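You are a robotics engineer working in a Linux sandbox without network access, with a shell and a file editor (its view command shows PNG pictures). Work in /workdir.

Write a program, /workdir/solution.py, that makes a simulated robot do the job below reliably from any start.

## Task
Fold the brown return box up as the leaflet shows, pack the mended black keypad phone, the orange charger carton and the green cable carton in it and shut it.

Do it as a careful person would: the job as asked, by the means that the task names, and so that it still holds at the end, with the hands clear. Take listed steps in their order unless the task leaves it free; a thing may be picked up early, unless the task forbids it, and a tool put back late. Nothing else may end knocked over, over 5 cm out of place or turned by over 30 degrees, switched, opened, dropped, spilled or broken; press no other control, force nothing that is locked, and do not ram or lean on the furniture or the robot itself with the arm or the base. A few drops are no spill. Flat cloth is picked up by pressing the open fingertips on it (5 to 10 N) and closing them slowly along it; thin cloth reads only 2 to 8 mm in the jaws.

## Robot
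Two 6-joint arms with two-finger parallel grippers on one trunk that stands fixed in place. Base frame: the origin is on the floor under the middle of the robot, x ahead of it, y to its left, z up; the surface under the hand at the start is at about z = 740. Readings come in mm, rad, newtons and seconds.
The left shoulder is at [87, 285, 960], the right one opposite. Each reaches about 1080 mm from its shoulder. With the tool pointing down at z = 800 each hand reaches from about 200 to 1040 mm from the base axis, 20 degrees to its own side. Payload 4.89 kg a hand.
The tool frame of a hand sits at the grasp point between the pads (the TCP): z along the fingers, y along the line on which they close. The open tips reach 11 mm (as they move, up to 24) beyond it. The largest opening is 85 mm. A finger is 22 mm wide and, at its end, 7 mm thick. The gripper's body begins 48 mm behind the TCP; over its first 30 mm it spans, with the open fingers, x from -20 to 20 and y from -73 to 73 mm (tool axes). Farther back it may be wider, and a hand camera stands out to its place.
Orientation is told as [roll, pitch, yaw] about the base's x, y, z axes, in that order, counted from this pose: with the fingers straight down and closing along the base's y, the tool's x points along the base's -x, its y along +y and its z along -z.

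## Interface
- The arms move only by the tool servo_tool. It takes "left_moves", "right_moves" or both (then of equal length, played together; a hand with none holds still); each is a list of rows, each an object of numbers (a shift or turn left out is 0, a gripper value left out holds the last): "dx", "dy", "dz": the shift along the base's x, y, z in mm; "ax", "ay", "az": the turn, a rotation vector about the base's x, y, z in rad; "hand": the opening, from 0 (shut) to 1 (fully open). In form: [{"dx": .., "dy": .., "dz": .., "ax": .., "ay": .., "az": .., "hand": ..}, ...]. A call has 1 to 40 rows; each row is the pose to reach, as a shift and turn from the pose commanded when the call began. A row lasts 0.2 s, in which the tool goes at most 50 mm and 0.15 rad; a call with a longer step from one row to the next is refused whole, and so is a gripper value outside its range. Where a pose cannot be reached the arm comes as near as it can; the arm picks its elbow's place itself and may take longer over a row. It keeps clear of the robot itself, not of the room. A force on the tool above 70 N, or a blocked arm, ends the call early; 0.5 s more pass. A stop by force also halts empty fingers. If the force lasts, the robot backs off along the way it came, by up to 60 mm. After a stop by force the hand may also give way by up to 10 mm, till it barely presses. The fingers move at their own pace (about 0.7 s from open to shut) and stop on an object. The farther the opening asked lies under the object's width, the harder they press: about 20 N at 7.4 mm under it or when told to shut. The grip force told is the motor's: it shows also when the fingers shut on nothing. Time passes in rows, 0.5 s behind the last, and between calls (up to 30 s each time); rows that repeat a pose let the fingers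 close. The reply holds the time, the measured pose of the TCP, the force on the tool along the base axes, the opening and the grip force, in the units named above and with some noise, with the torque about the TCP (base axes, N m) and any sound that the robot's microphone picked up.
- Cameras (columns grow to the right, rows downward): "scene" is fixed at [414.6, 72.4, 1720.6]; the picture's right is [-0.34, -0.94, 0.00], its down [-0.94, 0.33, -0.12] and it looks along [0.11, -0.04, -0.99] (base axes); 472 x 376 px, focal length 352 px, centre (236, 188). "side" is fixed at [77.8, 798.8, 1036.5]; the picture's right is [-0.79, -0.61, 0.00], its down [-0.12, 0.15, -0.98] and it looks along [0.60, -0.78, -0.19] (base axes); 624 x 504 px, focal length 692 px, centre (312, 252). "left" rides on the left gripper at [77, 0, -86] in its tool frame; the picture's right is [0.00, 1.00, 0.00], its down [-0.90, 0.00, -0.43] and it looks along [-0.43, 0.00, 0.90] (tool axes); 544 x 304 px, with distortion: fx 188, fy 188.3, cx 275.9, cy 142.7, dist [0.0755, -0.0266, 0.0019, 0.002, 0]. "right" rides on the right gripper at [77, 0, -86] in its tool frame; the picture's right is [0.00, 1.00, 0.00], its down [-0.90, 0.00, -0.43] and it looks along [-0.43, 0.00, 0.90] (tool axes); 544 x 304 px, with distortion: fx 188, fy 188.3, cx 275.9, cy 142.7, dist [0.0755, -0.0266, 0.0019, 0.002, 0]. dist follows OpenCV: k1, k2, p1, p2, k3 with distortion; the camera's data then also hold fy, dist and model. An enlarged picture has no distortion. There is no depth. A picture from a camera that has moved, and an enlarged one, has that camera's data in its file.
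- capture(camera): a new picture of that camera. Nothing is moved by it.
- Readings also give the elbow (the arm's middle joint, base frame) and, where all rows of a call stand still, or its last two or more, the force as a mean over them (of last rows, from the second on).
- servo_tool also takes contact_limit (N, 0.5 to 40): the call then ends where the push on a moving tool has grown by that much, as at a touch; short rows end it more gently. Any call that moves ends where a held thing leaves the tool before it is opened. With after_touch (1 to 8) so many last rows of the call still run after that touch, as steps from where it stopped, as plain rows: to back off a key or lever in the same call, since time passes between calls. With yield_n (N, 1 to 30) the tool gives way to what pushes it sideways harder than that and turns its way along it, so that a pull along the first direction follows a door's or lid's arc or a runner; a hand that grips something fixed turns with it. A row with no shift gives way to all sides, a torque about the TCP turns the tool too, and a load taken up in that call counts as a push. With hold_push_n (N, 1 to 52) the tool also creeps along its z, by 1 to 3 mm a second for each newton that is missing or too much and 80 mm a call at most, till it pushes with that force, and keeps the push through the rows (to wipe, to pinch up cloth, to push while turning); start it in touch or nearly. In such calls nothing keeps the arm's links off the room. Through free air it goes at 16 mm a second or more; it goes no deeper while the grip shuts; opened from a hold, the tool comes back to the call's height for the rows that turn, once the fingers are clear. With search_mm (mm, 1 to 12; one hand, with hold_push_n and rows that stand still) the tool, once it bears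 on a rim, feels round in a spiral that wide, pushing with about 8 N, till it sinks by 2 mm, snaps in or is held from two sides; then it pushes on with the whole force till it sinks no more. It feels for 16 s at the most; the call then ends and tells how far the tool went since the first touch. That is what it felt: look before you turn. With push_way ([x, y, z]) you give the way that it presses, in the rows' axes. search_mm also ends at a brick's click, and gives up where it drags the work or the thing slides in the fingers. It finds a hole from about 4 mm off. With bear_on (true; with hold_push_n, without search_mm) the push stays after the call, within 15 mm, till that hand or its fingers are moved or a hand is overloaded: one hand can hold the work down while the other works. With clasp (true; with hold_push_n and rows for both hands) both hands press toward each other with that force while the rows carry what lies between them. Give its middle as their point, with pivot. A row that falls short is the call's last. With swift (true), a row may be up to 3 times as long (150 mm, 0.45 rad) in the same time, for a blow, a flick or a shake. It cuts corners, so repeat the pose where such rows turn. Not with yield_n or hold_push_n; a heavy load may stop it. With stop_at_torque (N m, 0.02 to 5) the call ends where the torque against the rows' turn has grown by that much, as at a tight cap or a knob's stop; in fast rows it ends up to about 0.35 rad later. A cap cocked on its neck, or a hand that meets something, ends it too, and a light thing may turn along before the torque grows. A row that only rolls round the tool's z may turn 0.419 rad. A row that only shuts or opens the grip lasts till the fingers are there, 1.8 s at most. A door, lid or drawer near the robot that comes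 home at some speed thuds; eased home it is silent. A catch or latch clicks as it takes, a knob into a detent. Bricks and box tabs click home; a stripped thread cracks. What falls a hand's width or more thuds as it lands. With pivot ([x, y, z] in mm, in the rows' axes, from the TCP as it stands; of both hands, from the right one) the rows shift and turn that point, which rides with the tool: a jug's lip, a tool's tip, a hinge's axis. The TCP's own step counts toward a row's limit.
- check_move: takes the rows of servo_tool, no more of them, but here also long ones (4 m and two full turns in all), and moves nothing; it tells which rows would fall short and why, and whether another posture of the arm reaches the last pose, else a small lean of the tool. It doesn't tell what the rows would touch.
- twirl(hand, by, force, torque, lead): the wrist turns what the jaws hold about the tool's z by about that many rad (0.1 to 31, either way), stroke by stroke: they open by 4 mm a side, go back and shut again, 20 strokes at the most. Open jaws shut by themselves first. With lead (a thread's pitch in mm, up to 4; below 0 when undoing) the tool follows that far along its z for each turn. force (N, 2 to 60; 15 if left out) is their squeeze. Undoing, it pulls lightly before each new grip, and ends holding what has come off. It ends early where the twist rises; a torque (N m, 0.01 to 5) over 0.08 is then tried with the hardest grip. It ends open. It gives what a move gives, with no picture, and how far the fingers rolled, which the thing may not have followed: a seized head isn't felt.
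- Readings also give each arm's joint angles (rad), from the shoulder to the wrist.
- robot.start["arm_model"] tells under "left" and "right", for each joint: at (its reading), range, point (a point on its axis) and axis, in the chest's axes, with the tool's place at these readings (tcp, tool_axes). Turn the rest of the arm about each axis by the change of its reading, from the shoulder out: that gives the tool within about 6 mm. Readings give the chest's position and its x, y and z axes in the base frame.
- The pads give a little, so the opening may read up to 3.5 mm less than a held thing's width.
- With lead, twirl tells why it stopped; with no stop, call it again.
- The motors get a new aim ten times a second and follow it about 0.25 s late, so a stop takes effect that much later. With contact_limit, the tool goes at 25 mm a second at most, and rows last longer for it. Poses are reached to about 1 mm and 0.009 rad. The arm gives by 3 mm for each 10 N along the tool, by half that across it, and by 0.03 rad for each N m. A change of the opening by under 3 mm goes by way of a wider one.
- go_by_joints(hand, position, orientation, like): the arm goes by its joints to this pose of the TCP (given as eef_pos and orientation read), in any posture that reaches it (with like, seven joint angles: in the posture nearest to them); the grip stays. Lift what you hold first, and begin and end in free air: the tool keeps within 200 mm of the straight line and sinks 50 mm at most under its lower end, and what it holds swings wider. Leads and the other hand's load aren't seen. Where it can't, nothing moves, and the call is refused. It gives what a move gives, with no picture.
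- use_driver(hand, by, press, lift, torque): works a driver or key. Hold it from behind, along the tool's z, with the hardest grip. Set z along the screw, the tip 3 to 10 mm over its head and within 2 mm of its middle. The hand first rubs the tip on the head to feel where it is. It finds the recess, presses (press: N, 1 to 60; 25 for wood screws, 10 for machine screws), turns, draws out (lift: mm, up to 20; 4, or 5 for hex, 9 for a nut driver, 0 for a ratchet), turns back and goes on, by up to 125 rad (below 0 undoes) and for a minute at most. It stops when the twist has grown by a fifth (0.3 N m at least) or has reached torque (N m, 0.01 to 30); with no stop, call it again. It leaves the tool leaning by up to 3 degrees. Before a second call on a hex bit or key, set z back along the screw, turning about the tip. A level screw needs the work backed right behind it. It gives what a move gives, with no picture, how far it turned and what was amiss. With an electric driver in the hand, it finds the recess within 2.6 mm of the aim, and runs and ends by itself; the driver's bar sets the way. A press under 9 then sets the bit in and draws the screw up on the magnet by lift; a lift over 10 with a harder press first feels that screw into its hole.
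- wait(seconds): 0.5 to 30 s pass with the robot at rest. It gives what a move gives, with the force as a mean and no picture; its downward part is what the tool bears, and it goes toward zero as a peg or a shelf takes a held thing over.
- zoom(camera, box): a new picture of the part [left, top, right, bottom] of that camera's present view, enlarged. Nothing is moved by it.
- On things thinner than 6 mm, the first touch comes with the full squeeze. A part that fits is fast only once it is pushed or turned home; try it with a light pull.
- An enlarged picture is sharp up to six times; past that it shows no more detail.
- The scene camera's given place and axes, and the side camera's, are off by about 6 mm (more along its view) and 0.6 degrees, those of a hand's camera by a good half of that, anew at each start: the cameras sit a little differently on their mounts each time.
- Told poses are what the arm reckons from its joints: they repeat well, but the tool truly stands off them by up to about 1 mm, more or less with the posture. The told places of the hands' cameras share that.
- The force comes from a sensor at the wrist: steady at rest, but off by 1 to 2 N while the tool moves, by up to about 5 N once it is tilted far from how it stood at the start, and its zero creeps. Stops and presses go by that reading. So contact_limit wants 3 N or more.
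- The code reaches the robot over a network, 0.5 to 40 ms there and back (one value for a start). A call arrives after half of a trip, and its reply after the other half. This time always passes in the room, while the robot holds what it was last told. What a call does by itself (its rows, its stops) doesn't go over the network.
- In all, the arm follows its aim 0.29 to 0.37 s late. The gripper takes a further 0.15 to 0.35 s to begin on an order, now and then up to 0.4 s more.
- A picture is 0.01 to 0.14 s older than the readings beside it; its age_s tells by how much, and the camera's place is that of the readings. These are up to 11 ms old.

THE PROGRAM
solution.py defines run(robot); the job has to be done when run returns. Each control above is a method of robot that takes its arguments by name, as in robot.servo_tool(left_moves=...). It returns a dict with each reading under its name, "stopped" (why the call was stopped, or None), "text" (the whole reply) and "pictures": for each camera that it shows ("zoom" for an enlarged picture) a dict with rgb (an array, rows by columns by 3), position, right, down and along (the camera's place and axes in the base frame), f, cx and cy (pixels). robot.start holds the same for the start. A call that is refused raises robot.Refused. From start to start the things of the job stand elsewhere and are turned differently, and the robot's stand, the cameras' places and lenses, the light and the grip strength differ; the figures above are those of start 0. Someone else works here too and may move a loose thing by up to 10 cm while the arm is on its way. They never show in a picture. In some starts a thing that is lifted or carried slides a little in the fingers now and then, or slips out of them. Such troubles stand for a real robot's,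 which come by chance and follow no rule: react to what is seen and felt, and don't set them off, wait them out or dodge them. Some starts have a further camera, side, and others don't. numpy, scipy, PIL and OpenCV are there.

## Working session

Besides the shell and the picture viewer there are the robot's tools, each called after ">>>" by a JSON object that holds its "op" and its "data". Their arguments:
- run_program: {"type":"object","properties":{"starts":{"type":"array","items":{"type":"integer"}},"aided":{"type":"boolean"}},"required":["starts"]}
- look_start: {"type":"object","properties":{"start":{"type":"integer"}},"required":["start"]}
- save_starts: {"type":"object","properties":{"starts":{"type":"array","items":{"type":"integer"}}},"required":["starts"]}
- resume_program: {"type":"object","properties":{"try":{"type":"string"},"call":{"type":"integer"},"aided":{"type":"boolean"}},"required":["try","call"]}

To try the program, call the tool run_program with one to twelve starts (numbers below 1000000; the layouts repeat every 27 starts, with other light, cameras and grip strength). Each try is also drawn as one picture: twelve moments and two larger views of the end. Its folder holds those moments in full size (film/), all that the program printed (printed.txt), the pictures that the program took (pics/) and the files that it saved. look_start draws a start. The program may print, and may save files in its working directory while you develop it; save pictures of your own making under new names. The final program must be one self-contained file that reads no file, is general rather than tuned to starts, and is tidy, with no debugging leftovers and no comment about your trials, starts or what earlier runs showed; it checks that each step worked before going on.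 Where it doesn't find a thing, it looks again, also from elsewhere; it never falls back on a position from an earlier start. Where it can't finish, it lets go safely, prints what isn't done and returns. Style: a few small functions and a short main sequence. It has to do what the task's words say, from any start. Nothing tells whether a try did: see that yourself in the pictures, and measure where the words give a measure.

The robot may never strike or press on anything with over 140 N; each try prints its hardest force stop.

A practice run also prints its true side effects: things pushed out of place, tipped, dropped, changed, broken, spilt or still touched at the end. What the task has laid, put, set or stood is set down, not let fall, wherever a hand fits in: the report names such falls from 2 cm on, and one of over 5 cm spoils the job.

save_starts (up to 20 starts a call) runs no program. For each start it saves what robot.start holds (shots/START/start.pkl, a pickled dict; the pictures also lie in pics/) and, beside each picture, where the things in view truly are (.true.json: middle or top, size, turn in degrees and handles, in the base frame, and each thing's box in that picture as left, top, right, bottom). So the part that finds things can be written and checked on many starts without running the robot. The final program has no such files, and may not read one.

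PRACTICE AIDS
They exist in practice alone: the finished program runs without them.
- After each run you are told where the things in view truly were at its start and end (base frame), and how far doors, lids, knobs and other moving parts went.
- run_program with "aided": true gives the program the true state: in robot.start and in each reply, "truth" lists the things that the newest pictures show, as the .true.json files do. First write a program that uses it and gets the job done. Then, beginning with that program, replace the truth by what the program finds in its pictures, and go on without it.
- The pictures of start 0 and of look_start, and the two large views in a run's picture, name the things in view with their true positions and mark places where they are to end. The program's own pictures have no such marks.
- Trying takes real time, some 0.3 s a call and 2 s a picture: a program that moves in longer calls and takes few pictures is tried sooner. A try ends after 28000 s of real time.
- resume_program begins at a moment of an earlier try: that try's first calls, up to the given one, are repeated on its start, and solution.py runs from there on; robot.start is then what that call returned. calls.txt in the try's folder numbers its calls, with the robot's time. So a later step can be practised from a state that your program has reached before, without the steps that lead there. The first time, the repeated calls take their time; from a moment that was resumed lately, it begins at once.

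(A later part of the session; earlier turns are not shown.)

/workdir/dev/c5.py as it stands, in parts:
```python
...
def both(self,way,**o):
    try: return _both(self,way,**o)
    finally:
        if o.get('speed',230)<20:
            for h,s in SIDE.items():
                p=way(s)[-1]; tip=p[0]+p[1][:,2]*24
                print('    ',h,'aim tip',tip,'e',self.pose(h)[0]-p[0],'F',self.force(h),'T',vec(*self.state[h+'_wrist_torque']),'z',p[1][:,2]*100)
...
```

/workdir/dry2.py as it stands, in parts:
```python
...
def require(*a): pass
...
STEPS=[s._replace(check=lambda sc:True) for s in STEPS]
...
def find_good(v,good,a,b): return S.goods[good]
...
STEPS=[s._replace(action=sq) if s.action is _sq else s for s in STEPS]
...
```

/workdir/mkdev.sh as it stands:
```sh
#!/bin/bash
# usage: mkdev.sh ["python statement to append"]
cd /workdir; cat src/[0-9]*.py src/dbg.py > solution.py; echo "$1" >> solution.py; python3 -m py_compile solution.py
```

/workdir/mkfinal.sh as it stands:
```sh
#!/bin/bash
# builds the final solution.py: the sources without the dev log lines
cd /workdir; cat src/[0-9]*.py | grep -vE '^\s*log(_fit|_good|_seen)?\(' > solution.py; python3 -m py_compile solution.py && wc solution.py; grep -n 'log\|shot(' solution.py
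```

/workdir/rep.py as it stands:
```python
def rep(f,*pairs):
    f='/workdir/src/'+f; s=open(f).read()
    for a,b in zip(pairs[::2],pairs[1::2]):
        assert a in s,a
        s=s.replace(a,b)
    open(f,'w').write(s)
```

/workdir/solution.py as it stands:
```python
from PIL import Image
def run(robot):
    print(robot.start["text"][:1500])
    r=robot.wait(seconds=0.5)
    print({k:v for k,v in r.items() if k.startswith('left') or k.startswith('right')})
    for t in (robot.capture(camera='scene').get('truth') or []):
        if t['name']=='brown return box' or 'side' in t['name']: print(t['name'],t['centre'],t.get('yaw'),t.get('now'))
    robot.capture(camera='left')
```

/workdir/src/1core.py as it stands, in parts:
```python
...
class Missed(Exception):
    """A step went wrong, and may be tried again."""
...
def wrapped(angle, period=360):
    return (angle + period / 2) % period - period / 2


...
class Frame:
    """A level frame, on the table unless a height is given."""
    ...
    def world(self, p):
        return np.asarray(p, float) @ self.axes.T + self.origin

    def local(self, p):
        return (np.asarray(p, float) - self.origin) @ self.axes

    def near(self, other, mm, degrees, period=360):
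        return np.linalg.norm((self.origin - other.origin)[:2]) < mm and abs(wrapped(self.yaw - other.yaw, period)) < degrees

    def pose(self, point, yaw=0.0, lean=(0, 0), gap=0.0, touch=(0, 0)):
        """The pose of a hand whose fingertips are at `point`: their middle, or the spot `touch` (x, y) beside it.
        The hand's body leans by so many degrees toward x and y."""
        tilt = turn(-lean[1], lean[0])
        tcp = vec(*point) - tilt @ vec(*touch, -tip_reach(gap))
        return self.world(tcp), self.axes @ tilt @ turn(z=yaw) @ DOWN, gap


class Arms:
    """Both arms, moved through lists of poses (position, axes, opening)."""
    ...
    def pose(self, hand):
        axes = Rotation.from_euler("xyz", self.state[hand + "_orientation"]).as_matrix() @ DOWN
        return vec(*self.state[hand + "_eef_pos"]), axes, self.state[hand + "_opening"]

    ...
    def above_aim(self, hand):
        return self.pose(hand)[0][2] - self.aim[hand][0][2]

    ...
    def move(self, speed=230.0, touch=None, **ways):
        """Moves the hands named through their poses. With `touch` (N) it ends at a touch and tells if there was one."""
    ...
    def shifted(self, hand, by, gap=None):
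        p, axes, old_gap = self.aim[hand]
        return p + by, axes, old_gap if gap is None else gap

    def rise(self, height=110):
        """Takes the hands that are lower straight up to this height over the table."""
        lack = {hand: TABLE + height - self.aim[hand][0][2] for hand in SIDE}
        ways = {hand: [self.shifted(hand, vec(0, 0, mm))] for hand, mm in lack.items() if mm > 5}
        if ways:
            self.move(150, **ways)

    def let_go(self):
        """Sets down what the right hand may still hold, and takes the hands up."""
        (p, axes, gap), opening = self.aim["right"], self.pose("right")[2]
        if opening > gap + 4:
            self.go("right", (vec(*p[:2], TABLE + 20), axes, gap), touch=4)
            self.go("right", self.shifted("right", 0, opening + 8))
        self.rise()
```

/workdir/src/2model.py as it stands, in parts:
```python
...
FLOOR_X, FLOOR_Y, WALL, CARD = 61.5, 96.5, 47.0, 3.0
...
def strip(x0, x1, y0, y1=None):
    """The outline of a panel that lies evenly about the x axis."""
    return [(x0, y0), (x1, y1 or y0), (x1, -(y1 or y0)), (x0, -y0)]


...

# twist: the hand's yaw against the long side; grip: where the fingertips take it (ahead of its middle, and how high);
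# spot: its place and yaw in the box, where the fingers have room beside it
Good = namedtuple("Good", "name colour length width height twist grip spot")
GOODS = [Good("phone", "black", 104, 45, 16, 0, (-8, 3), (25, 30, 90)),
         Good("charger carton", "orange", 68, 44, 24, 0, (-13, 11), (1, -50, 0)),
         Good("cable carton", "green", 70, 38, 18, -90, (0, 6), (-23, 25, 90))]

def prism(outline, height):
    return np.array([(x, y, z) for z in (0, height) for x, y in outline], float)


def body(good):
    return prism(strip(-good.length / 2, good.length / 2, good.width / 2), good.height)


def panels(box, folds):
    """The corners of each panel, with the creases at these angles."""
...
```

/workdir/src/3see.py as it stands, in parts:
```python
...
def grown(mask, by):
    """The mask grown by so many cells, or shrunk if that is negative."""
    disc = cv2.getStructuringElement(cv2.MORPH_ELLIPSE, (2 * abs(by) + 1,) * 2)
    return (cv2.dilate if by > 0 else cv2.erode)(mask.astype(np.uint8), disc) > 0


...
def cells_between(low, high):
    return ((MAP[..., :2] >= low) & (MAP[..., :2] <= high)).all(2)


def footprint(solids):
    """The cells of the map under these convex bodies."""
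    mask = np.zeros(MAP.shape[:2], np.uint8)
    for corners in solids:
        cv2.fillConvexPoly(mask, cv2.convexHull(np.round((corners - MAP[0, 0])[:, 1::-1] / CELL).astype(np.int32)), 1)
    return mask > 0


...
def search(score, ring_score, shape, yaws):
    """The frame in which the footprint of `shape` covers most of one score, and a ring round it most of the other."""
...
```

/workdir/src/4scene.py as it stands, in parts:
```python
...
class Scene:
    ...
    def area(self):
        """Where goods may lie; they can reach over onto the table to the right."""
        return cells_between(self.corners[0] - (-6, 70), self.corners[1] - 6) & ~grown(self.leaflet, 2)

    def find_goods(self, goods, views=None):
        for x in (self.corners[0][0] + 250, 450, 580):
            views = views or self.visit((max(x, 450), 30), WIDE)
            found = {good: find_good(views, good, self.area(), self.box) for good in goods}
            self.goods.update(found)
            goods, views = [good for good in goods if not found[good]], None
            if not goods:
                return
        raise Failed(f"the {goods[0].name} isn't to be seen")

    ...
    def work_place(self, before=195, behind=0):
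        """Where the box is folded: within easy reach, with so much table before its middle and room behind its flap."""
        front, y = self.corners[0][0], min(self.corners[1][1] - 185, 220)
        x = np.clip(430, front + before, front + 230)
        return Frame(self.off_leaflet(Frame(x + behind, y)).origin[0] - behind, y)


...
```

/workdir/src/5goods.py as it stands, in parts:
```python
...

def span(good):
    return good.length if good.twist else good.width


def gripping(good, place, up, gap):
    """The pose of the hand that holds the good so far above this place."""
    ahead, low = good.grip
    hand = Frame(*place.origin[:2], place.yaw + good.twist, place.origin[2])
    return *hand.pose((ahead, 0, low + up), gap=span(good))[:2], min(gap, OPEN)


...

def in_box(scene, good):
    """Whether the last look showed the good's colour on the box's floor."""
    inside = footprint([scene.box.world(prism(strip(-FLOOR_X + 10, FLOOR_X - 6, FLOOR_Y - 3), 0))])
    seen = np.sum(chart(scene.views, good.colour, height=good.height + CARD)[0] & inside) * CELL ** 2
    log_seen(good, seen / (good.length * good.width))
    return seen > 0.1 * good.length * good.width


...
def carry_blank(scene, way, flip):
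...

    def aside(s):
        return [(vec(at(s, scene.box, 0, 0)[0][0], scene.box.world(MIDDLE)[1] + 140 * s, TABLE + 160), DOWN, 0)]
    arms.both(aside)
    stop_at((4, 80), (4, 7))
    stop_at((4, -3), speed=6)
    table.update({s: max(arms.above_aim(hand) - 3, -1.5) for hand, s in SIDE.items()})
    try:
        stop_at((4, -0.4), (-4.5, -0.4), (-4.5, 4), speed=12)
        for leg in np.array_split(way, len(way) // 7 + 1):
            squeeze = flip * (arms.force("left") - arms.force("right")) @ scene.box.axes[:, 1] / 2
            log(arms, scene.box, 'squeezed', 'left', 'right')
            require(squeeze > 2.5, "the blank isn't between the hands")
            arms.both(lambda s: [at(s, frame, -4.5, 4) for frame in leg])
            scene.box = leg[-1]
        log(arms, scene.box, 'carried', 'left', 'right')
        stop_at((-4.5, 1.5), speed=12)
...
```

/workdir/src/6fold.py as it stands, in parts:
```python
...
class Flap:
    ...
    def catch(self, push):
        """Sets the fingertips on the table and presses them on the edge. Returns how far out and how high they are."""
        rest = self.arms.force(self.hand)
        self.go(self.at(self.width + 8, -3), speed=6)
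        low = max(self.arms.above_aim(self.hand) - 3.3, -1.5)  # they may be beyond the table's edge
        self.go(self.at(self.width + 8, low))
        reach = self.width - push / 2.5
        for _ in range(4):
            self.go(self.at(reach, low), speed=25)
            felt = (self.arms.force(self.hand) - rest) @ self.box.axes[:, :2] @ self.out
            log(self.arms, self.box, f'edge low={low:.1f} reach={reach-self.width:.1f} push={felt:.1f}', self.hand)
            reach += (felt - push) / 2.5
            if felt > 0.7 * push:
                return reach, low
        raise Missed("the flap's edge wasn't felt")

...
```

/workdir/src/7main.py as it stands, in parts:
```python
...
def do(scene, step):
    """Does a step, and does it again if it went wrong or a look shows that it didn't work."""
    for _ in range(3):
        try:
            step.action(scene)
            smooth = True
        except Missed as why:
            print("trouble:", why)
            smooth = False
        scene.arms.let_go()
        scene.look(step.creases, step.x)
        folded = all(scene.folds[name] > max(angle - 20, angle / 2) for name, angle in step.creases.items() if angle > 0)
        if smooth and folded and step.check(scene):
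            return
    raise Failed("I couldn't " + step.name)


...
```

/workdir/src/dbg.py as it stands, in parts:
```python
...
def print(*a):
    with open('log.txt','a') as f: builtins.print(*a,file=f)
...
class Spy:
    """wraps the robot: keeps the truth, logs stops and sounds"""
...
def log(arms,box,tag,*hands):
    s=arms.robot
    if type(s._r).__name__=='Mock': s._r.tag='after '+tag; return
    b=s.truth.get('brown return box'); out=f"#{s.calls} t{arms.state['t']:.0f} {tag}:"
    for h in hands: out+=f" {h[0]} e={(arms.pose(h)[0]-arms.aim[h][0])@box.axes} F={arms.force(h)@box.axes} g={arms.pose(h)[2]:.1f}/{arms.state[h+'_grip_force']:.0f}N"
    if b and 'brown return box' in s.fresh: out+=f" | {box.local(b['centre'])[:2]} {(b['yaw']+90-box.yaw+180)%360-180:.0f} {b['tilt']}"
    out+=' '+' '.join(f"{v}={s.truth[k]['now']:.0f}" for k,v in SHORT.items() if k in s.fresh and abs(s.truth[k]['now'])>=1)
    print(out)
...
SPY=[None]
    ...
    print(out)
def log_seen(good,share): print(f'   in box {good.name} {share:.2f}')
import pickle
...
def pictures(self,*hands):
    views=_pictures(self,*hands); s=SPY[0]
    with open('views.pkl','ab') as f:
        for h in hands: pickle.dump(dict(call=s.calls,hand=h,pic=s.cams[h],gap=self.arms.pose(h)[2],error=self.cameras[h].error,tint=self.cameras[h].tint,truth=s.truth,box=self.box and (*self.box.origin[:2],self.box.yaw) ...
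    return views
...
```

>>> {"op": "resume_program", "data": {"try": "080_start172", "call": 53, "aided": true}}

```text
start 172: the program crashed; ended at 75 s after 2 calls; force stops 0; side effects: none; picture: runs/082_start172/film.png
truly, at the start (base frame, mm): brown return box middle [491.0, 146.0, 741.0], turned 28.0 degrees; mended black keypad phone middle [553.0, -93.0, 748.0], turned -156.0 degrees; brown return box inside top [490.0, 148.0, 743.0], turned 28.0 degrees; orange charger carton middle [372.0, -65.0, 752.0], turned 21.0 degrees; green cable carton middle [638.0, -105.0, 749.0], turned -3.0 degrees; green bench cloth middle [574.0, -326.0, 765.0], its own corners [[494.0, -311.0, 755.0], [491.0, -386.0, 745.0], [538.0, -369.0, 767.0], [599.0, -216.0, 741.0]], 22% lying open; brown return box right back ear middle [557.0, 277.0, 741.0], turned to 0.0 degrees (shut 90.0, open 0.0); brown return box right lid wing middle [509.0, 346.0, 741.0], turned to 0.0 degrees (shut 90.0, open 0.0); brown return box back wall middle [451.0, 222.0, 741.0], turned to -0.0 degrees (shut 90.0, open 0.0); brown return box lid middle [414.0, 292.0, 741.0], turned to -0.0 degrees (shut 90.0, open 0.0); brown return box right side middle [597.0, 202.0, 741.0], turned to 0.0 degrees (shut 90.0, open 0.0); brown return box lid flap middle [379.0, 359.0, 741.0], turned to 0.0 degrees (shut 90.0, open 0.0); brown return box inner wall middle [555.0, 24.0, 741.0], turned to -0.0 degrees (shut 90.0, open 0.0); brown return box right front ear middle [638.0, 125.0, 741.0], turned to -0.0 degrees (shut 90.0, open 0.0); brown return box wall top middle [543.0, 47.0, 741.0], turned to -0.0 degrees (shut 90.0, open 0.0); box folding leaflet middle [823.0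, 69.0, 873.0], turned -94.0 degrees
truly, at the end (base frame, mm): brown return box middle [458.0, 154.0, 742.0], turned -16.0 degrees; mended black keypad phone middle [553.0, -93.0, 748.0], turned -156.0 degrees; brown return box inside top [459.0, 156.0, 743.0], turned -16.0 degrees; orange charger carton middle [369.0, -66.0, 752.0], turned 46.0 degrees; green cable carton middle [638.0, -105.0, 749.0], turned -3.0 degrees; brown return box right side middle [574.0, 120.0, 742.0], turned to 0.8 degrees (shut 90.0, open 0.0); brown return box left side middle [343.0, 188.0, 742.0], turned to 1.2 degrees (shut 90.0, open 0.0); brown return box left back ear middle [367.0, 269.0, 742.0], turned to 0.0 degrees (shut 90.0, open 0.0); brown return box right back ear middle [597.0, 202.0, 742.0], turned to -0.0 degrees (shut 90.0, open 0.0); brown return box right front ear middle [549.0, 36.0, 742.0], turned to -0.0 degrees (shut 90.0, open 0.0); brown return box left front ear middle [319.0, 104.0, 742.0], turned to -0.0 degrees (shut 90.0, open 0.0); brown return box left lid wing middle [401.0, 346.0, 742.0], turned to 0.1 degrees (shut 90.0, open 0.0); brown return box right lid wing middle [611.0, 285.0, 741.0], turned to -0.0 degrees (shut 90.0, open 0.0); brown return box back wall middle [483.0, 236.0, 742.0], turned to 0.0 degrees (shut 90.0, open 0.0); brown return box front wall middle [434.0, 72.0, 742.0], turned to -0.1 degrees (shut 90.0, open 0.0); brown return box lid middle [505.0, 313.0, 741.0], turned to 0.0 degrees (shut 90.0, open 0.0)
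truly, parts that move: brown return box right back ear turns from 90 (shut) to 0 (open) degrees: 0 at the start, 0 to 0 on the way, -0 at the end; brown return box right lid wing turns from 90 (shut) to 0 (open) degrees: 0 at the start, 0 to 0 on the way, -0 at the end; brown return box back wall turns from 90 (shut) to 0 (open) degrees: -0 at the start, -0.2 to 0.3 on the way, 0 at the end; brown return box lid turns from 90 (shut) to 0 (open) degrees: -0 at the start, -0 to -0 on the way, 0 at the end; brown return box right side turns from 90 (shut) to 0 (open) degrees: 0 at the start, 0 to 0.8 on the way, 0.8 at the end; brown return box lid flap turns from 90 (shut) to 0 (open) degrees: 0 at the start, 0 to 0 on the way, -0 at the end; brown return box inner wall turns from 90 (shut) to 0 (open) degrees: -0 at the start, -0 to -0 on the way, -0 at the end; brown return box right front ear turns from 90 (shut) to 0 (open) degrees: -0 at the start, -0 to -0 on the way, -0 at the end
t: 73.7
left_eef_pos: [317.2, 235.5, 764.0]
left_orientation: [-0.003, 0.024, -0.288]
left_contact_force: [-0.1, 0.5, 4.3]
left_wrist_torque: [-0.04, -0.01, -0.01]
left_opening: 0.0
left_grip_force: 23.4
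left_joint angles: [0.185, 0.159, 0.0, 2.656, 2.789, 1.569, -0.103]
left_elbow: [125.0, 401.0, 1380.0]
right_eef_pos: [620.9, 145.6, 763.5]
right_orientation: [0.002, -0.002, -0.286]
right_contact_force: [-0.2, -0.1, -0.1]
right_wrist_torque: [0.04, -0.06, 0.01]
right_opening: 0.0
right_grip_force: 22.7
right_joint angles: [0.621, 0.956, 0.0, 1.148, 2.107, 1.573, 0.908]
right_elbow: [338.0, -212.1, 1204.8]
left joints allow a turn about the tool's z of: [2.793, -3.142]
right joints allow a turn about the tool's z of: [2.094, -3.84]
chest position: [-0.1, -0.1, 960.0]
chest axes: [[1.0, 0.0, 0.0001], [0.0, 1.0, 0.0], [-0.0001, 0.0, 1.0]]
{'left_eef_pos': [317.2, 235.5, 764.0], 'left_orientation': [-0.003, 0.024, -0.288], 'left_contact_force': [-0.2, 0.5, 4.1], 'left_mean force': [-0.26, 0.53, 4.2], 'left_wrist_torque': [-0.04, 0.0, 0.0], 'left_opening': 0.0, 'left_grip_force': 23.3, 'left_joint angles': [0.185, 0.159, 0.0, 2.656, 2.789, 1.569, -0.103], 'left_elbow': [125.0, 401.0, 1380.0], 'right_eef_pos': [620.8, 145.6, 763.5], 'right_orientation': [0.002, -0.003, -0.286], 'right_contact_force': [-0.6, -0.4, -0.2], 'right_mean force': [-0.51, -0.39, -0.25], 'right_wrist_torque': [0.04, -0.07, 0.02], 'right_opening': 0.0, 'right_grip_force': 22.2, 'right_joint angles': [0.621, 0.956, 0.0, 1.148, 2.108, 1.573, 0.908], 'right_elbow': [338.0, -212.1, 1204.8]}
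brown return box [458.0, 154.0, 742.0] -16.0 None
Traceback (most recent call last):
  File "solution.py", line 7, in run
    if t['name']=='brown return box' or 'side' in t['name']: print(t['name'],t['centre'],t.get('yaw'),t.get('now'))
                                                                             ~^^^^^^^^^^
KeyError: 'centre'
```

```bash
cd /workdir && cat > dev/c6.py <<'E'
def run(robot):
    SPY[0]=robot=Spy(robot)
    arms=Arms(robot); box=Frame(458.3,154.4,73.7); flip=1; yaw=-90; table={1:0,-1:0}
    def at(s, frame, clear, z):
        point = (38, flip * s * (FLOOR_Y + WALL + clear), table[s] + z)
        lean = np.clip((335 - frame.world(point)[0]) / 5, 0, 10) * frame.axes[0, :2]
        return frame.pose(point, yaw, lean, touch=(0, -11 * flip * s))
    def stop_at(*points, speed=230):
        for clear, z in points:
            try: arms.both(lambda s: [at(s, box, clear, z)], speed=speed)
            finally: log(arms,box,f'{clear} {z}','left','right')
    for h in SIDE: arms.aim[h]=(*arms.aim[h][:2],0)
    for z in (-0.4,-0.8,0.0,0.3,0.6,1.0,-0.4):
        try:
            table.update({1:0,-1:0})
            stop_at((4,7),speed=30); stop_at((4,-3),speed=6)
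            table.update({s: max(arms.above_aim(hand) - 3, -1.5) for hand, s in SIDE.items()}); print('== z',z,table)
            stop_at((4,z),(-4.5,z),(-4.5,4),(-4.5,1.5),speed=12)
        except Missed as why: print('trouble',str(why)[:80])
        stop_at((6,4),speed=30)
E
./mkdev.sh "$(cat dev/c6.py)"
```

```text
(no output)
```

>>> {"op": "resume_program", "data": {"try": "080_start172", "call": 53, "aided": true}}

```text
start 172: the program ran to its end; ended at 133 s after 45 calls; force stops 2, the hardest at 70 N; side effects: none; picture: runs/083_start172/film.png
truly, at the start (base frame, mm): brown return box middle [491.0, 146.0, 741.0], turned 28.0 degrees; mended black keypad phone middle [553.0, -93.0, 748.0], turned -156.0 degrees; brown return box inside top [490.0, 148.0, 743.0], turned 28.0 degrees; orange charger carton middle [372.0, -65.0, 752.0], turned 21.0 degrees; green cable carton middle [638.0, -105.0, 749.0], turned -3.0 degrees; green bench cloth middle [574.0, -326.0, 765.0], its own corners [[494.0, -311.0, 755.0], [491.0, -386.0, 745.0], [538.0, -369.0, 767.0], [599.0, -216.0, 741.0]], 22% lying open; brown return box right back ear middle [557.0, 277.0, 741.0], turned to 0.0 degrees (shut 90.0, open 0.0); brown return box right lid wing middle [509.0, 346.0, 741.0], turned to 0.0 degrees (shut 90.0, open 0.0); brown return box back wall middle [451.0, 222.0, 741.0], turned to -0.0 degrees (shut 90.0, open 0.0); brown return box lid middle [414.0, 292.0, 741.0], turned to -0.0 degrees (shut 90.0, open 0.0); brown return box right side middle [597.0, 202.0, 741.0], turned to 0.0 degrees (shut 90.0, open 0.0); brown return box lid flap middle [379.0, 359.0, 741.0], turned to 0.0 degrees (shut 90.0, open 0.0); brown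 return box inner wall middle [555.0, 24.0, 741.0], turned to -0.0 degrees (shut 90.0, open 0.0); brown return box right front ear middle [638.0, 125.0, 741.0], turned to -0.0 degrees (shut 90.0, open 0.0); brown return box wall top middle [543.0, 47.0, 741.0], turned to -0.0 degrees (shut 90.0, open 0.0); box folding leaflet middle [823.0, 69.0, 873.0], turned -94.0 degrees
truly, at the end (base frame, mm): brown return box middle [458.0, 155.0, 742.0], turned -16.0 degrees; mended black keypad phone middle [553.0, -93.0, 748.0], turned -156.0 degrees; brown return box inside top [458.0, 157.0, 743.0], turned -16.0 degrees; orange charger carton middle [369.0, -66.0, 752.0], turned 46.0 degrees; green cable carton middle [638.0, -105.0, 749.0], turned -3.0 degrees; brown return box left side middle [342.0, 189.0, 742.0], turned to -0.0 degrees (shut 90.0, open 0.0); brown return box right side middle [573.0, 121.0, 742.0], turned to 0.1 degrees (shut 90.0, open 0.0); brown return box left back ear middle [367.0, 270.0, 742.0], turned to 0.0 degrees (shut 90.0, open 0.0); brown return box right back ear middle [597.0, 202.0, 742.0], turned to -0.0 degrees (shut 90.0, open 0.0); brown return box left front ear middle [318.0, 105.0, 742.0], turned to 0.0 degrees (shut 90.0, open 0.0); brown return box right front ear middle [548.0, 37.0, 742.0], turned to 0.0 degrees (shut 90.0, open 0.0); brown return box left lid wing middle [400.0, 347.0, 742.0], turned to 0.2 degrees (shut 90.0, open 0.0); brown return box right lid wing middle [610.0, 285.0, 742.0], turned to 0.1 degrees (shut 90.0, open 0.0); brown return box back wall middle [482.0, 237.0, 742.0], turned to -0.0 degrees (shut 90.0, open 0.0); brown return box front wall middle [434.0, 73.0, 742.0], turned to 0.0 degrees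 (shut 90.0, open 0.0); brown return box lid middle [504.0, 313.0, 742.0], turned to 0.1 degrees (shut 90.0, open 0.0)
truly, parts that move: brown return box right back ear turns from 90 (shut) to 0 (open) degrees: 0 at the start, 0 to 0 on the way, -0 at the end; brown return box right lid wing turns from 90 (shut) to 0 (open) degrees: 0 at the start, 0 to 0.1 on the way, 0.1 at the end; brown return box back wall turns from 90 (shut) to 0 (open) degrees: -0 at the start, -0.2 to -0 on the way, -0 at the end; brown return box lid turns from 90 (shut) to 0 (open) degrees: -0 at the start, -0 to 0.2 on the way, 0.1 at the end; brown return box right side turns from 90 (shut) to 0 (open) degrees: 0 at the start, 0 to 0.8 on the way, 0.1 at the end; brown return box lid flap turns from 90 (shut) to 0 (open) degrees: 0 at the start, 0 to 0 on the way, 0 at the end; brown return box inner wall turns from 90 (shut) to 0 (open) degrees: -0 at the start, -0 to -0 on the way, -0 at the end; brown return box right front ear turns from 90 (shut) to 0 (open) degrees: -0 at the start, -0 to -0 on the way, 0 at the end
```

```bash
cd /workdir && cat runs/083_start172/log.txt | cut -c1-200 | grep -v " 4 7:\| 6 4:"
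```

```text
#2 t77 4 -3: l e=[ 0.3 -0.1  2.6] F=[0.4 1.3 9.4] g=0.0/23N r e=[-0.6  0.1  2.3] F=[-1.6  0.7  6.1] g=0.0/23N | [-0.5  0.2] 0 0 LS=1
== z -0.4 {1: np.float64(-0.3718174794215656), -1: np.float64(-0.7000000000000455)}
#3 t78 4 -0.4: l e=[ 0.3 -0.1  0.5] F=[-0.3 -0.2  3.3] g=0.0/23N r e=[-0.6  0.1  0.5] F=[-1.1 -0.1  2.3] g=0.0/22N | [-0.5  0.2] 0 0 LS=1
#4 t80 -4.5 -0.4: l e=[0.1 3.9 0.7] F=[ 0.9 13.6  6.8] g=0.0/19N r e=[-0.5 -3.9  0.7] F=[-0.5 -9.3  1.3] g=0.0/19N | [-0.5  0.2] 0 0 
#5 t81 -4.5 4: l e=[ 0.1  3.7 -2.1] F=[ 1.  10.4 -0.8] g=0.0/18N r e=[-0.3 -4.  -0.2] F=[ -1.  -10.9  -1.3] g=0.0/19N | [-0.5  0.2] 0 0 
#6 t82 -4.5 1.5: l e=[ 0.   3.5 -1.3] F=[ 0.5 11.8  2.3] g=0.0/19N r e=[-0.7 -4.   0.7] F=[ -0.7 -11.5   0. ] g=0.0/19N | [-0.5  0.2] 0 0 
#9 t86 4 -3: l e=[-0.5 -0.4  2.6] F=[0.4 1.7 9.4] g=0.0/23N r e=[-0.4  0.2  2.5] F=[-1.8  1.2  6. ] g=0.0/22N | [0.5 0.5] 0 0 
== z -0.8 {1: np.float64(-0.3718174794215656), -1: np.float64(-0.5)}
#10 t87 4 -0.8: l e=[-0.5 -0.4  0.9] F=[0.4 1.  6.6] g=0.0/23N r e=[-0.3  0.1  0.8] F=[-0.9  0.3  2.2] g=0.0/22N | [0.5 0.5] 0 0 
   STOP stopped in row 4 (left hand): the force on the tool passed its limit at 70 N (the readings are from after the stop); the commanded pose is now the measured one
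#11 t88 -4.5 -0.8: l e=[0. 0. 0.] F=[ 0.2 -0.5  0.7] g=0.0/23N r e=[0. 0. 0.] F=[-1.1  1.   1.5] g=0.0/23N | [0.5 0.5] 0 0 
trouble stopped in row 4 (left hand): the force on the tool passed its limit at 70 N (th
#14 t93 4 -3: l e=[0.  0.1 2.8] F=[0.6 2.  9.8] g=0.0/23N r e=[-0.3 -0.4  2.6] F=[-2.5  0.9  5.9] g=0.0/22N | [0.5 0.5] 0 0 
== z 0.0 {1: np.float64(-0.17181747942152015), -1: np.float64(-0.39999999999997726)}
#15 t94 4 0.0: l e=[0.  0.1 0.1] F=[0.2 0.1 0.8] g=0.0/24N r e=[-0.3 -0.4  0.1] F=[-0.7  0.2  0.9] g=0.0/22N | [0.5 0.5] 0 0 
#16 t95 -4.5 0.0: l e=[-0.5  3.3  0.2] F=[ 0.2 10.5  2.7] g=0.0/19N r e=[-0.1 -4.3  0.5] F=[-0.7 -8.5  0.2] g=0.0/19N | [-0.2 -0.8] 0 0 
#17 t96 -4.5 4: l e=[ 0.2  3.5 -1. ] F=[ 0.8  9.8 -0.7] g=0.0/19N r e=[-0.4 -4.2  0.2] F=[-0.6 -9.9  0.7] g=0.0/19N | [ 0.8 -0.5] 0 0 
#18 t98 -4.5 1.5: l e=[-0.3  3.8 -0.7] F=[-0.   8.3 -0.5] g=0.0/19N r e=[ 0.3 -3.9  0.9] F=[-0.4 -8.1 -0.5] g=0.0/19N | [0.5 0.5] 0 0 
#21 t102 4 -3: l e=[-0.4  0.3  2.5] F=[0.6 1.6 9. ] g=0.0/24N r e=[ 0.1 -0.5  2.4] F=[-1.4  0.7  6.4] g=0.0/22N | [0.5 0.5] 0 0 
== z 0.3 {1: np.float64(-0.47181747942158836), -1: np.float64(-0.6000000000000227)}
#22 t103 4 0.3: l e=[-0.4  0.3 -0.1] F=[0.1 0.3 0. ] g=0.0/23N r e=[ 0.2 -0.5 -0.2] F=[-0.6 -0.1  1.2] g=0.0/22N | [0.5 0.5] 0 0 
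#23 t105 -4.5 0.3: l e=[-0.4  3.5  0.1] F=[-1.4 10.2  2.8] g=0.0/19N r e=[ 0.3 -4.2  0.5] F=[-1.2 -8.8  0. ] g=0.0/18N | [ 0.8 -0.5] 0 0 
#24 t106 -4.5 4: l e=[-0.6  4.  -1.7] F=[ 0.2  8.5 -0.4] g=0.0/20N r e=[ 0.4 -3.7  0.4] F=[-0.7 -9.8 -1.5] g=0.0/19N | [0.5 0.5] 0 0 
#25 t107 -4.5 1.5: l e=[-0.1  3.6 -0.9] F=[-0.3  9.2  0.3] g=0.0/19N r e=[ 0.3 -4.   0.9] F=[ -0.5 -10.   -0.3] g=0.0/19N | [0.5 0.5] 0 0 
#28 t111 4 -3: l e=[0.1 0.1 2.5] F=[0.7 2.1 9.2] g=0.0/24N r e=[ 0.2 -0.7  2.5] F=[-1.7  1.1  6.2] g=0.0/22N | [ 0.8 -0.5] 0 0 
== z 0.6 {1: np.float64(-0.47181747942158836), -1: np.float64(-0.5)}
#29 t112 4 0.6: l e=[ 0.1  0.  -0.5] F=[ 0.3 -0.2  0.3] g=0.0/23N r e=[ 0.2 -0.7 -0.5] F=[-0.4 -0.3  1.3] g=0.0/22N | [ 0.8 -0.5] 0 0 
#30 t114 -4.5 0.6: l e=[-0.8  3.4 -0.3] F=[-1.1  9.3  2.6] g=0.0/19N r e=[ 0.4 -4.3  0.4] F=[-0.3 -9.9 -0.4] g=0.0/19N | [-0.2 -0.8] 0 0 
#31 t115 -4.5 4: l e=[-0.7  4.  -1.6] F=[ 0.6  9.1 -0.7] g=0.0/19N r e=[ 0.4 -3.6  0.6] F=[-0.3 -7.6  0.5] g=0.0/20N | [0.5 0.5] 0 0 
#32 t116 -4.5 1.5: l e=[-0.3  4.  -1. ] F=[ 0.1  9.1 -0.4] g=0.0/19N r e=[ 0.4 -3.8  0.7] F=[-0.2 -8.8 -0.4] g=0.0/19N | [0.5 0.5] 0 0 
#35 t121 4 -3: l e=[-0.3  0.2  2.8] F=[0.6 2.  9.7] g=0.0/24N r e=[ 0.3 -1.1  2.5] F=[-1.3  1.1  5.6] g=0.0/22N | [0.5 0.5] 0 0 
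== z 1.0 {1: np.float64(-0.17181747942152015), -1: np.float64(-0.5)}
#36 t122 4 1.0: l e=[-0.4  0.1 -0.3] F=[ 0.4 -0.1 -0.5] g=0.0/23N r e=[ 0.1 -1.1 -0.1] F=[-0.9  0.4  0.1] g=0.0/22N | [0.5 0.5] 0 0 
#37 t123 -4.5 1.0: l e=[-0.7  3.5 -1. ] F=[-0.7  9.3  1.6] g=0.0/19N r e=[-0.1 -4.2  0.6] F=[-0.9 -9.6 -0.1] g=0.0/20N | [-0.5  0.2] 0 0 
#38 t124 -4.5 4: l e=[-0.   3.4 -2.1] F=[ 0.3 10.2 -0.9] g=0.0/19N r e=[ 0.2 -4.2  0.2] F=[-0.6 -9.6 -0.1] g=0.0/19N | [ 0.8 -0.5] 0 0 
#39 t125 -4.5 1.5: l e=[-0.5  3.5 -1.1] F=[ 0.3  9.4 -0.6] g=0.0/19N r e=[ 0.  -3.9  0.3] F=[-1.  -9.1 -0.2] g=0.0/19N | [ 0.8 -0.5] 0 0 
#42 t130 4 -3: l e=[-0.7  0.3  2.7] F=[0.3 2.1 9.6] g=0.0/23N r e=[-0.  -0.6  2.6] F=[-1.4  1.2  5.4] g=0.0/23N | [0.5 0.5] 0 0 
== z -0.4 {1: np.float64(-0.2718174794215429), -1: np.float64(-0.39999999999997726)}
#43 t131 4 -0.4: l e=[-0.6  0.2  0.4] F=[0.1 0.6 3.8] g=0.0/23N r e=[ 0.  -0.7  0.4] F=[-0.4  0.3  2. ] g=0.0/22N | [0.5 0.5] 0 0 
   STOP stopped in row 4 (left hand): the force on the tool passed its limit at 70 N (the readings are from after the stop); the commanded pose is now the measured one
#44 t132 -4.5 -0.4: l e=[0. 0. 0.] F=[-0.   1.1 -0.1] g=0.0/19N r e=[0. 0. 0.] F=[-0.6 -1.8 -0.1] g=0.0/19N | [0.5 0.5] 0 0 
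trouble stopped in row 4 (left hand): the force on the tool passed its limit at 70 N (th
```

```bash
cd /workdir && cp -r src dev/src_v1 && python3 - <<'E'
from rep import rep
rep('2model.py','''# twist: the hand's yaw against the long side; grip: where the fingertips take it (ahead of its middle, and how high);
# spot: its place and yaw in the box, where the fingers have room beside it
Good = namedtuple("Good", "name colour length width height twist grip spot")
GOODS = [Good("phone", "black", 104, 45, 16, 0, (-8, 3), (25, 30, 90)),
         Good("charger carton", "orange", 68, 44, 24, 0, (-13, 11), (1, -50, 0)),
         Good("cable carton", "green", 70, 38, 18, -90, (0, 6), (-23, 25, 90))]''',
'''# A grip: the hand's yaw against the good's long side, the width between the fingers, and how far ahead of the good's
# middle and how high their tips are. A good's spot is its place and yaw in the box, where its grip has room.
Grip = namedtuple("Grip", "twist span ahead low")
Good = namedtuple("Good", "name colour length width height grip spot")
GOODS = [Good("phone", "black", 104, 45, 16, Grip(0, 45, -8, 3), (25, 30, 90)),
         Good("charger carton", "orange", 68, 44, 24, Grip(0, 44, -13, 11), (1, -50, 0)),
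         Good("cable carton", "green", 70, 38, 18, Grip(-90, 70, 0, 6), (-23, 25, 90))]''')
s=open('src/5goods.py').read()
a=s.index('def span(good)'); b=s.index('def in_box(')
new='''def gripping(grip, place, up, gap):
    """The pose of the hand that holds a good so far above this place."""
    hand = Frame(*place.origin[:2], place.yaw + grip.twist, place.origin[2])
    return *hand.pose((grip.ahead, 0, grip.low + up), gap=grip.span)[:2], min(gap, OPEN)


def hover(scene, good):
    """Goes over the good, and follows it till a picture shows it right under the hand."""
    for _ in range(5):
        place = scene.goods[good]
        place = Frame(*place.origin[:2], wrapped(place.yaw + good.grip.twist, 180) - good.grip.twist)
        scene.arms.move(left=[scene.work_place().pose((0, 260, 200), -90, gap=OPEN)],
                        right=[gripping(good.grip, place, 85, OPEN)])
        nearby = cells_between(place.origin[:2] - 170, place.origin[:2] + 170)
        found = find_good(scene.pictures("right"), good, scene.area() & nearby, scene.box)
        if not found:
            scene.find_goods([good])
            continue
        scene.goods[good] = Frame(*found.origin[:2], place.yaw + wrapped(found.yaw - place.yaw, 180), found.origin[2])
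        if found.near(place, 20, 20, 180):
            return
    raise Missed(f"the {good.name} isn't where it was seen")


def neighbours(scene, good):
    """The cells of the map that the other goods and the box's walls take up."""
    goods = [place.world(body(other)) for other, place in scene.goods.items() if other != good]
    walls = [panel for panel in panels(scene.box, scene.folds) if panel[:, 2].max() > TABLE + 30]
    return footprint(goods) | grown(footprint(walls), 3)


def free_grip(scene, good):
    """The grip that leaves the open fingers most room; the good's own if that is as free as any."""
    place, taken = scene.goods[good], neighbours(scene, good)
    sides = [(0, good.width, good.length), (90, good.length, good.width)]
    grips = [Grip(wrapped(place.yaw + twist, 180) - place.yaw, span, share * side, good.grip.low)
             for share in (0, -0.2, 0.2, -0.4, 0.4) for twist, span, side in sides if span < OPEN]

    def crowding(grip):
        fingers = prism(strip(grip.ahead - 13, grip.ahead + 13, grip.span / 2 + 19), 0)
        return np.sum(taken & footprint([Frame(*place.origin[:2], place.yaw + grip.twist).world(fingers)]))
    return min([good.grip, *grips], key=crowding)


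def set_down(arms, grip, way):
    """Carries a good through the places, each at its height, and lowers it. Tells whether it came all the way down."""
    at = lambda place, up: gripping(grip, place, up, grip.span - 9)
    arms.go("right", at(*way[0]), speed=120)
    arms.go("right", *[at(*point) for point in way[1:]], at(*way[-1]), speed=200)
    arms.go("right", at(way[-1][0], -2), touch=4)
    log(arms, way[-1][0], 'set down', 'right')
    return arms.pose("right")[0][2] < at(way[-1][0], 8)[0][2]


def move_good(scene, good, grip, *way):
    """Picks up the good under the hand and sets it down at the end of the way, or puts it back if there is no room."""
    arms, place, wide = scene.arms, scene.goods[good], min(grip.span + 16, OPEN)
    by_walls = scene.folds and scene.box.local(place.origin)[1] > -170
    way = [(place, 85 if by_walls else 32), *way]
    arms.go("right", gripping(grip, *way[0], wide))
    if arms.go("right", gripping(grip, place, 0, wide), touch=6):
        with suppress(Failed):
            scene.find_goods([other for other in GOODS if scene.goods[other].origin[2] == TABLE])
        raise Missed(f"the fingers have no room at the {good.name}")
    arms.go("right", gripping(grip, place, 0, grip.span - 9))
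    log(arms, place, 'gripped', 'right')
    held = abs(arms.pose("right")[2] - grip.span) < 5
    arrived = held and set_down(arms, grip, way)
    if held and not arrived:
        set_down(arms, grip, way[::-1])
    arms.go("right", arms.shifted("right", 0, grip.span + 6 if arrived else wide))
    require(arrived, f"the {good.name} found no room" if held else f"the {good.name} wasn't gripped")
    scene.goods[good] = way[-1][0]


def park(scene, good, zone):
    """Sets the good on the nearest free spot outside the zone."""
    hover(scene, good)
    grip, taken = free_grip(scene, good), grown(neighbours(scene, good), 4) | grown(scene.leaflet, 8)
    taken |= ~cells_between(scene.corners[0] + (25, -10), scene.corners[1])
    distance = np.linalg.norm(MAP - scene.goods[good].origin, axis=2) / 1000
    goal = search(1 - distance - 100 * (taken | grown(zone, 3)), -20.0 * taken,
                  lambda frame: [frame.world(body(good))], vec(-45, 0, 45) - grip.twist)
    log_park(good, grip, scene.goods[good], goal)
    move_good(scene, good, grip, (goal, 56 if scene.folds else 32))
    scene.arms.rise()


def pack(scene, good):
    hover(scene, good)
    if free_grip(scene, good) != good.grip:
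        park(scene, good, footprint(panels(scene.box, scene.folds)))
        hover(scene, good)
    x, y, yaw = good.spot
    at = lambda y: Frame(*scene.box.world((x, y, 0))[:2], scene.box.yaw + yaw, TABLE + CARD)
    move_good(scene, good, good.grip, (at(-175), 56), (at(y), 56))


'''
open('src/5goods.py','w').write(s[:a]+new+s[b:])
rep('5goods.py','stop_at((4, -0.4), (-4.5, -0.4), (-4.5, 4), speed=12)','stop_at((4, 0.3), (-4.5, 0.3), (-4.5, 4), speed=12)  # tips that bear on the table would jam')
rep('4scene.py','''            found = {good: find_good(views, good, self.area(), self.box) for good in goods}
            self.goods.update(found)
''','''            found = {good: find_good(views, good, self.area(), self.box) for good in goods}
            self.goods.update({good: place for good, place in found.items() if place})
''')
rep('7main.py','for _ in range(3):','for _ in range(4):')
rep('dbg.py',"def log_seen(","def log_park(good,grip,place,goal): print('   park',good.name,grip,place.origin,round(place.yaw),'->',goal.origin,round(goal.yaw))\ndef log_seen(")
E
sed -i 's/log(_fit|_good|_seen)/log(_fit|_good|_seen|_park)/' mkfinal.sh; grep -n "twist\|span(" src/*.py dry2.py /tmp/lib.py | grep -v "5goods\|2model"; for r in runs/074_start*; do echo $r $(grep "== 11" $r/log.txt); done
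```

```text
dry2.py:49:    _pose=Arms.pose; Arms.pose=lambda s,hh:(*_pose(s,hh)[:2],span(good)); _mg(scene,good,*way); Arms.pose=_pose
runs/074_start135 == 11 pack the phone call 239 t 394 real 801
runs/074_start139 == 11 pack the phone call 226 t 366 real 730
runs/074_start140 == 11 pack the phone call 229 t 380 real 789
runs/074_start142 == 11 pack the phone call 238 t 393 real 854
runs/074_start144 == 11 pack the phone call 226 t 377 real 749
runs/074_start145 == 11 pack the phone call 247 t 413 real 873
runs/074_start147 == 11 pack the phone call 245 t 404 real 867
runs/074_start149
runs/074_start150 == 11 pack the phone call 227 t 377 real 777
runs/074_start151
runs/074_start155 == 11 pack the phone call 296 t 495 real 991
runs/074_start156 == 11 pack the phone call 238 t 400 real 834
```

```bash
cd /workdir && sed -n 44,52p dry2.py && cat > dev/c7.py <<'E'
PH,CH,CA=GOODS
def put(scene,good,twist,x,y,yaw,up=56):
    hover(scene,good); place=scene.goods[good]
    tw=wrapped(place.yaw+twist,180)-place.yaw
    grip=Grip(tw,good.length if twist else good.width,0,good.grip.low)
    for _ in range(3):
        try: return move_good(scene,good,grip,(Frame(x,y,wrapped(yaw+tw,180)-tw),up))
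        except Missed as why:
            print('put',why); scene.arms.let_go(); hover(scene,good); place=scene.goods[good]; tw=wrapped(place.yaw+twist,180)-place.yaw; grip=grip._replace(twist=tw)
        finally: scene.arms.rise()
def clear(scene,goods,zone):
    for g in goods:
        if (footprint([scene.goods[g].world(body(g))])&zone).any():
            for _ in range(3):
                try: park(scene,g,zone); break
                except Missed as why: print('clear',why); scene.arms.let_go()
def arrange(scene,k):
    b=scene.box; print('scenario',k)
    c=Frame(*b.world((10,-260,0))[:2],20)
    zone=footprint([c.world(prism(strip(-70,70,95),0)),b.world(prism(strip(-80,280,200),0))])
    if k in (0,1):
        clear(scene,GOODS,zone)
        put(scene,PH,0,*c.origin[:2],c.yaw)
        put(scene,CH,90,*c.world((0 if k==0 else 12,50,0))[:2],c.yaw)
        if k==1: put(scene,CA,90,*c.world((15,-47,0))[:2],c.yaw)
    if k==2:
        clear(scene,GOODS,zone)
        put(scene,CA,0,*b.world((0,-98-10-35,0))[:2],b.yaw+90)
        put(scene,CH,90,*b.world((19+22+6,-98-40-34,0))[:2],b.yaw+90)
    if k>=3:
        g=GOODS[k-3]
        def drop(arms,grip,way):
            global set_down
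            if arms.pose('right')[2]>0 and abs(grip.span-g.grip.span)<.1 and way[-1][0].origin[2]>TABLE:
                set_down=_sd
                at=lambda place,up: gripping(grip,place,up,grip.span-9)
                arms.go('right',at(*way[0]),speed=120); p=way[-1][0]
                arms.go('right',at(*way[1]),at(Frame(*(p.origin[:2]+(0,-22 if g!=CH else -12)),p.yaw+8,p.origin[2]),56),speed=200)
                arms.go('right',arms.shifted('right',0,grip.span+12)); raise Missed('dropped on purpose')
            return _sd(arms,grip,way)
        global set_down
        set_down=drop
_sd=set_down
_do2=do
def do(scene,step):
    if STEPS.index(step)==11:
        try: arrange(scene,K[0])
        except Missed as why: print('arrange',why); scene.arms.let_go()
    _do2(scene,step)
K=[0]
_run2=run
def run(robot):
    t=[t for t in robot.start['truth'] if t['name']=='brown return box'][0]['centre']
    K[0]={(645,106):0,(627,10):1,(418,169):2,(443,115):3,(484,116):4,(511,10):5}.get((round(t[0]),round(t[1])),0)
    _run2(robot)
E
sed -i 's/span(good)); _mg(scene,good,\*way)/way[0].span); _mg(scene,good,*way)/' dry2.py; ./mkdev.sh && timeout 500 python3 dry2.py 3 2>&1 | tail -8; ./mkdev.sh "$(cat dev/c7.py)"
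```

```text
def carry_blank(scene,way,flip): _carry(scene,way,flip); S.box=way[-1]; print('  carry',flip,way[0].origin[:2],way[0].yaw,'->',way[-1].origin[:2],way[-1].yaw)
_mg=move_good
def move_good(scene,good,*way):
    goal,h=way[-1]
    if h<50: print('  park',good.name,scene.goods[good].origin[:2],'->',goal.origin[:2],goal.yaw)
    _pose=Arms.pose; Arms.pose=lambda s,hh:(*_pose(s,hh)[:2],span(good)); _mg(scene,good,*way); Arms.pose=_pose
_sq=square_tray
def sq(scene): _sq(scene); scene.box=scene.work_place(130,38)
STEPS=[s._replace(action=sq) if s.action is _sq else s for s in STEPS]
3 table [ 324. -267.] [1017.  318.] work [519. 133.] x-xf 195.0 tray 130.0 yaw 175
Traceback (most recent call last):
  File "/workdir/dry2.py", line 61, in <module>
    S=Scene(m); S.survey(); lay_out(S); t0=m.t
                            ~~~~~~~^^^
  File "<string>", line 166, in lay_out
  File "<string>", line 88, in park
NameError: name 'log_park' is not defined
```

```bash
cd /workdir && grep -n "log_seen" dry2.py /tmp/lib.py | cut -c1-200; sed -i 's/log_seen=/log_park=log_seen=/' dry2.py /tmp/lib.py; grep -c log_park dry2.py; timeout 500 python3 dry2.py 3 2>&1 | tail -8
```

```text
0
3 table [ 324. -267.] [1017.  318.] work [519. 133.] x-xf 195.0 tray 130.0 yaw 175
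Traceback (most recent call last):
  File "/workdir/dry2.py", line 61, in <module>
    S=Scene(m); S.survey(); lay_out(S); t0=m.t
                            ~~~~~~~^^^
  File "<string>", line 166, in lay_out
  File "<string>", line 88, in park
NameError: name 'log_park' is not defined
```

```bash
cd /workdir && head -5 dry2.py | cut -c1-250; grep -n "log" /tmp/lib.py | cut -c1-250
```

```text
import sys,json,builtins,os,glob,pickle
sys.path.insert(0,'/workdir/dev'); os.chdir('/tmp')
from mock import *
for f in sorted(glob.glob('/workdir/src/[0-9]*.py')): exec(open(f).read())
np.set_printoptions(precision=0,suppress=True,linewidth=200)
```

```bash
cd /workdir && sed -n 6,9p dry2.py | cut -c1-200; sed -i '5a log_park=lambda *a: None' dry2.py; timeout 500 python3 dry2.py 3 2>&1 | tail -8
```

```text
NAMES={'phone':'mended black keypad phone','charger carton':'orange charger carton','cable carton':'green cable carton'}
n=int(sys.argv[1]); verbose='v' in sys.argv[2:]; only='lay' in sys.argv[2:]
T={}
for ff in glob.glob(f'/workdir/shots/{n}/pics/*.true.json'): T.update({t['name']:t for t in json.load(open(ff))['things']})
3 table [ 324. -267.] [1017.  318.] work [519. 133.] x-xf 195.0 tray 130.0 yaw 175
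  park phone [ 521. -132.] -> [ 519. -156.] 0.0
  carry -1 [645. 106.] 175.0 -> [570.  76.] 77.77777777777777
  carry 1 [570.  76.] 77.77777777777777 -> [519. 133.] 0.0
  time 77 420 calls 234 worst gap 14 after front down
```

```bash
cd /workdir && ./mkdev.sh "$(cat dev/c7.py)"
```

```text
(no output)
```

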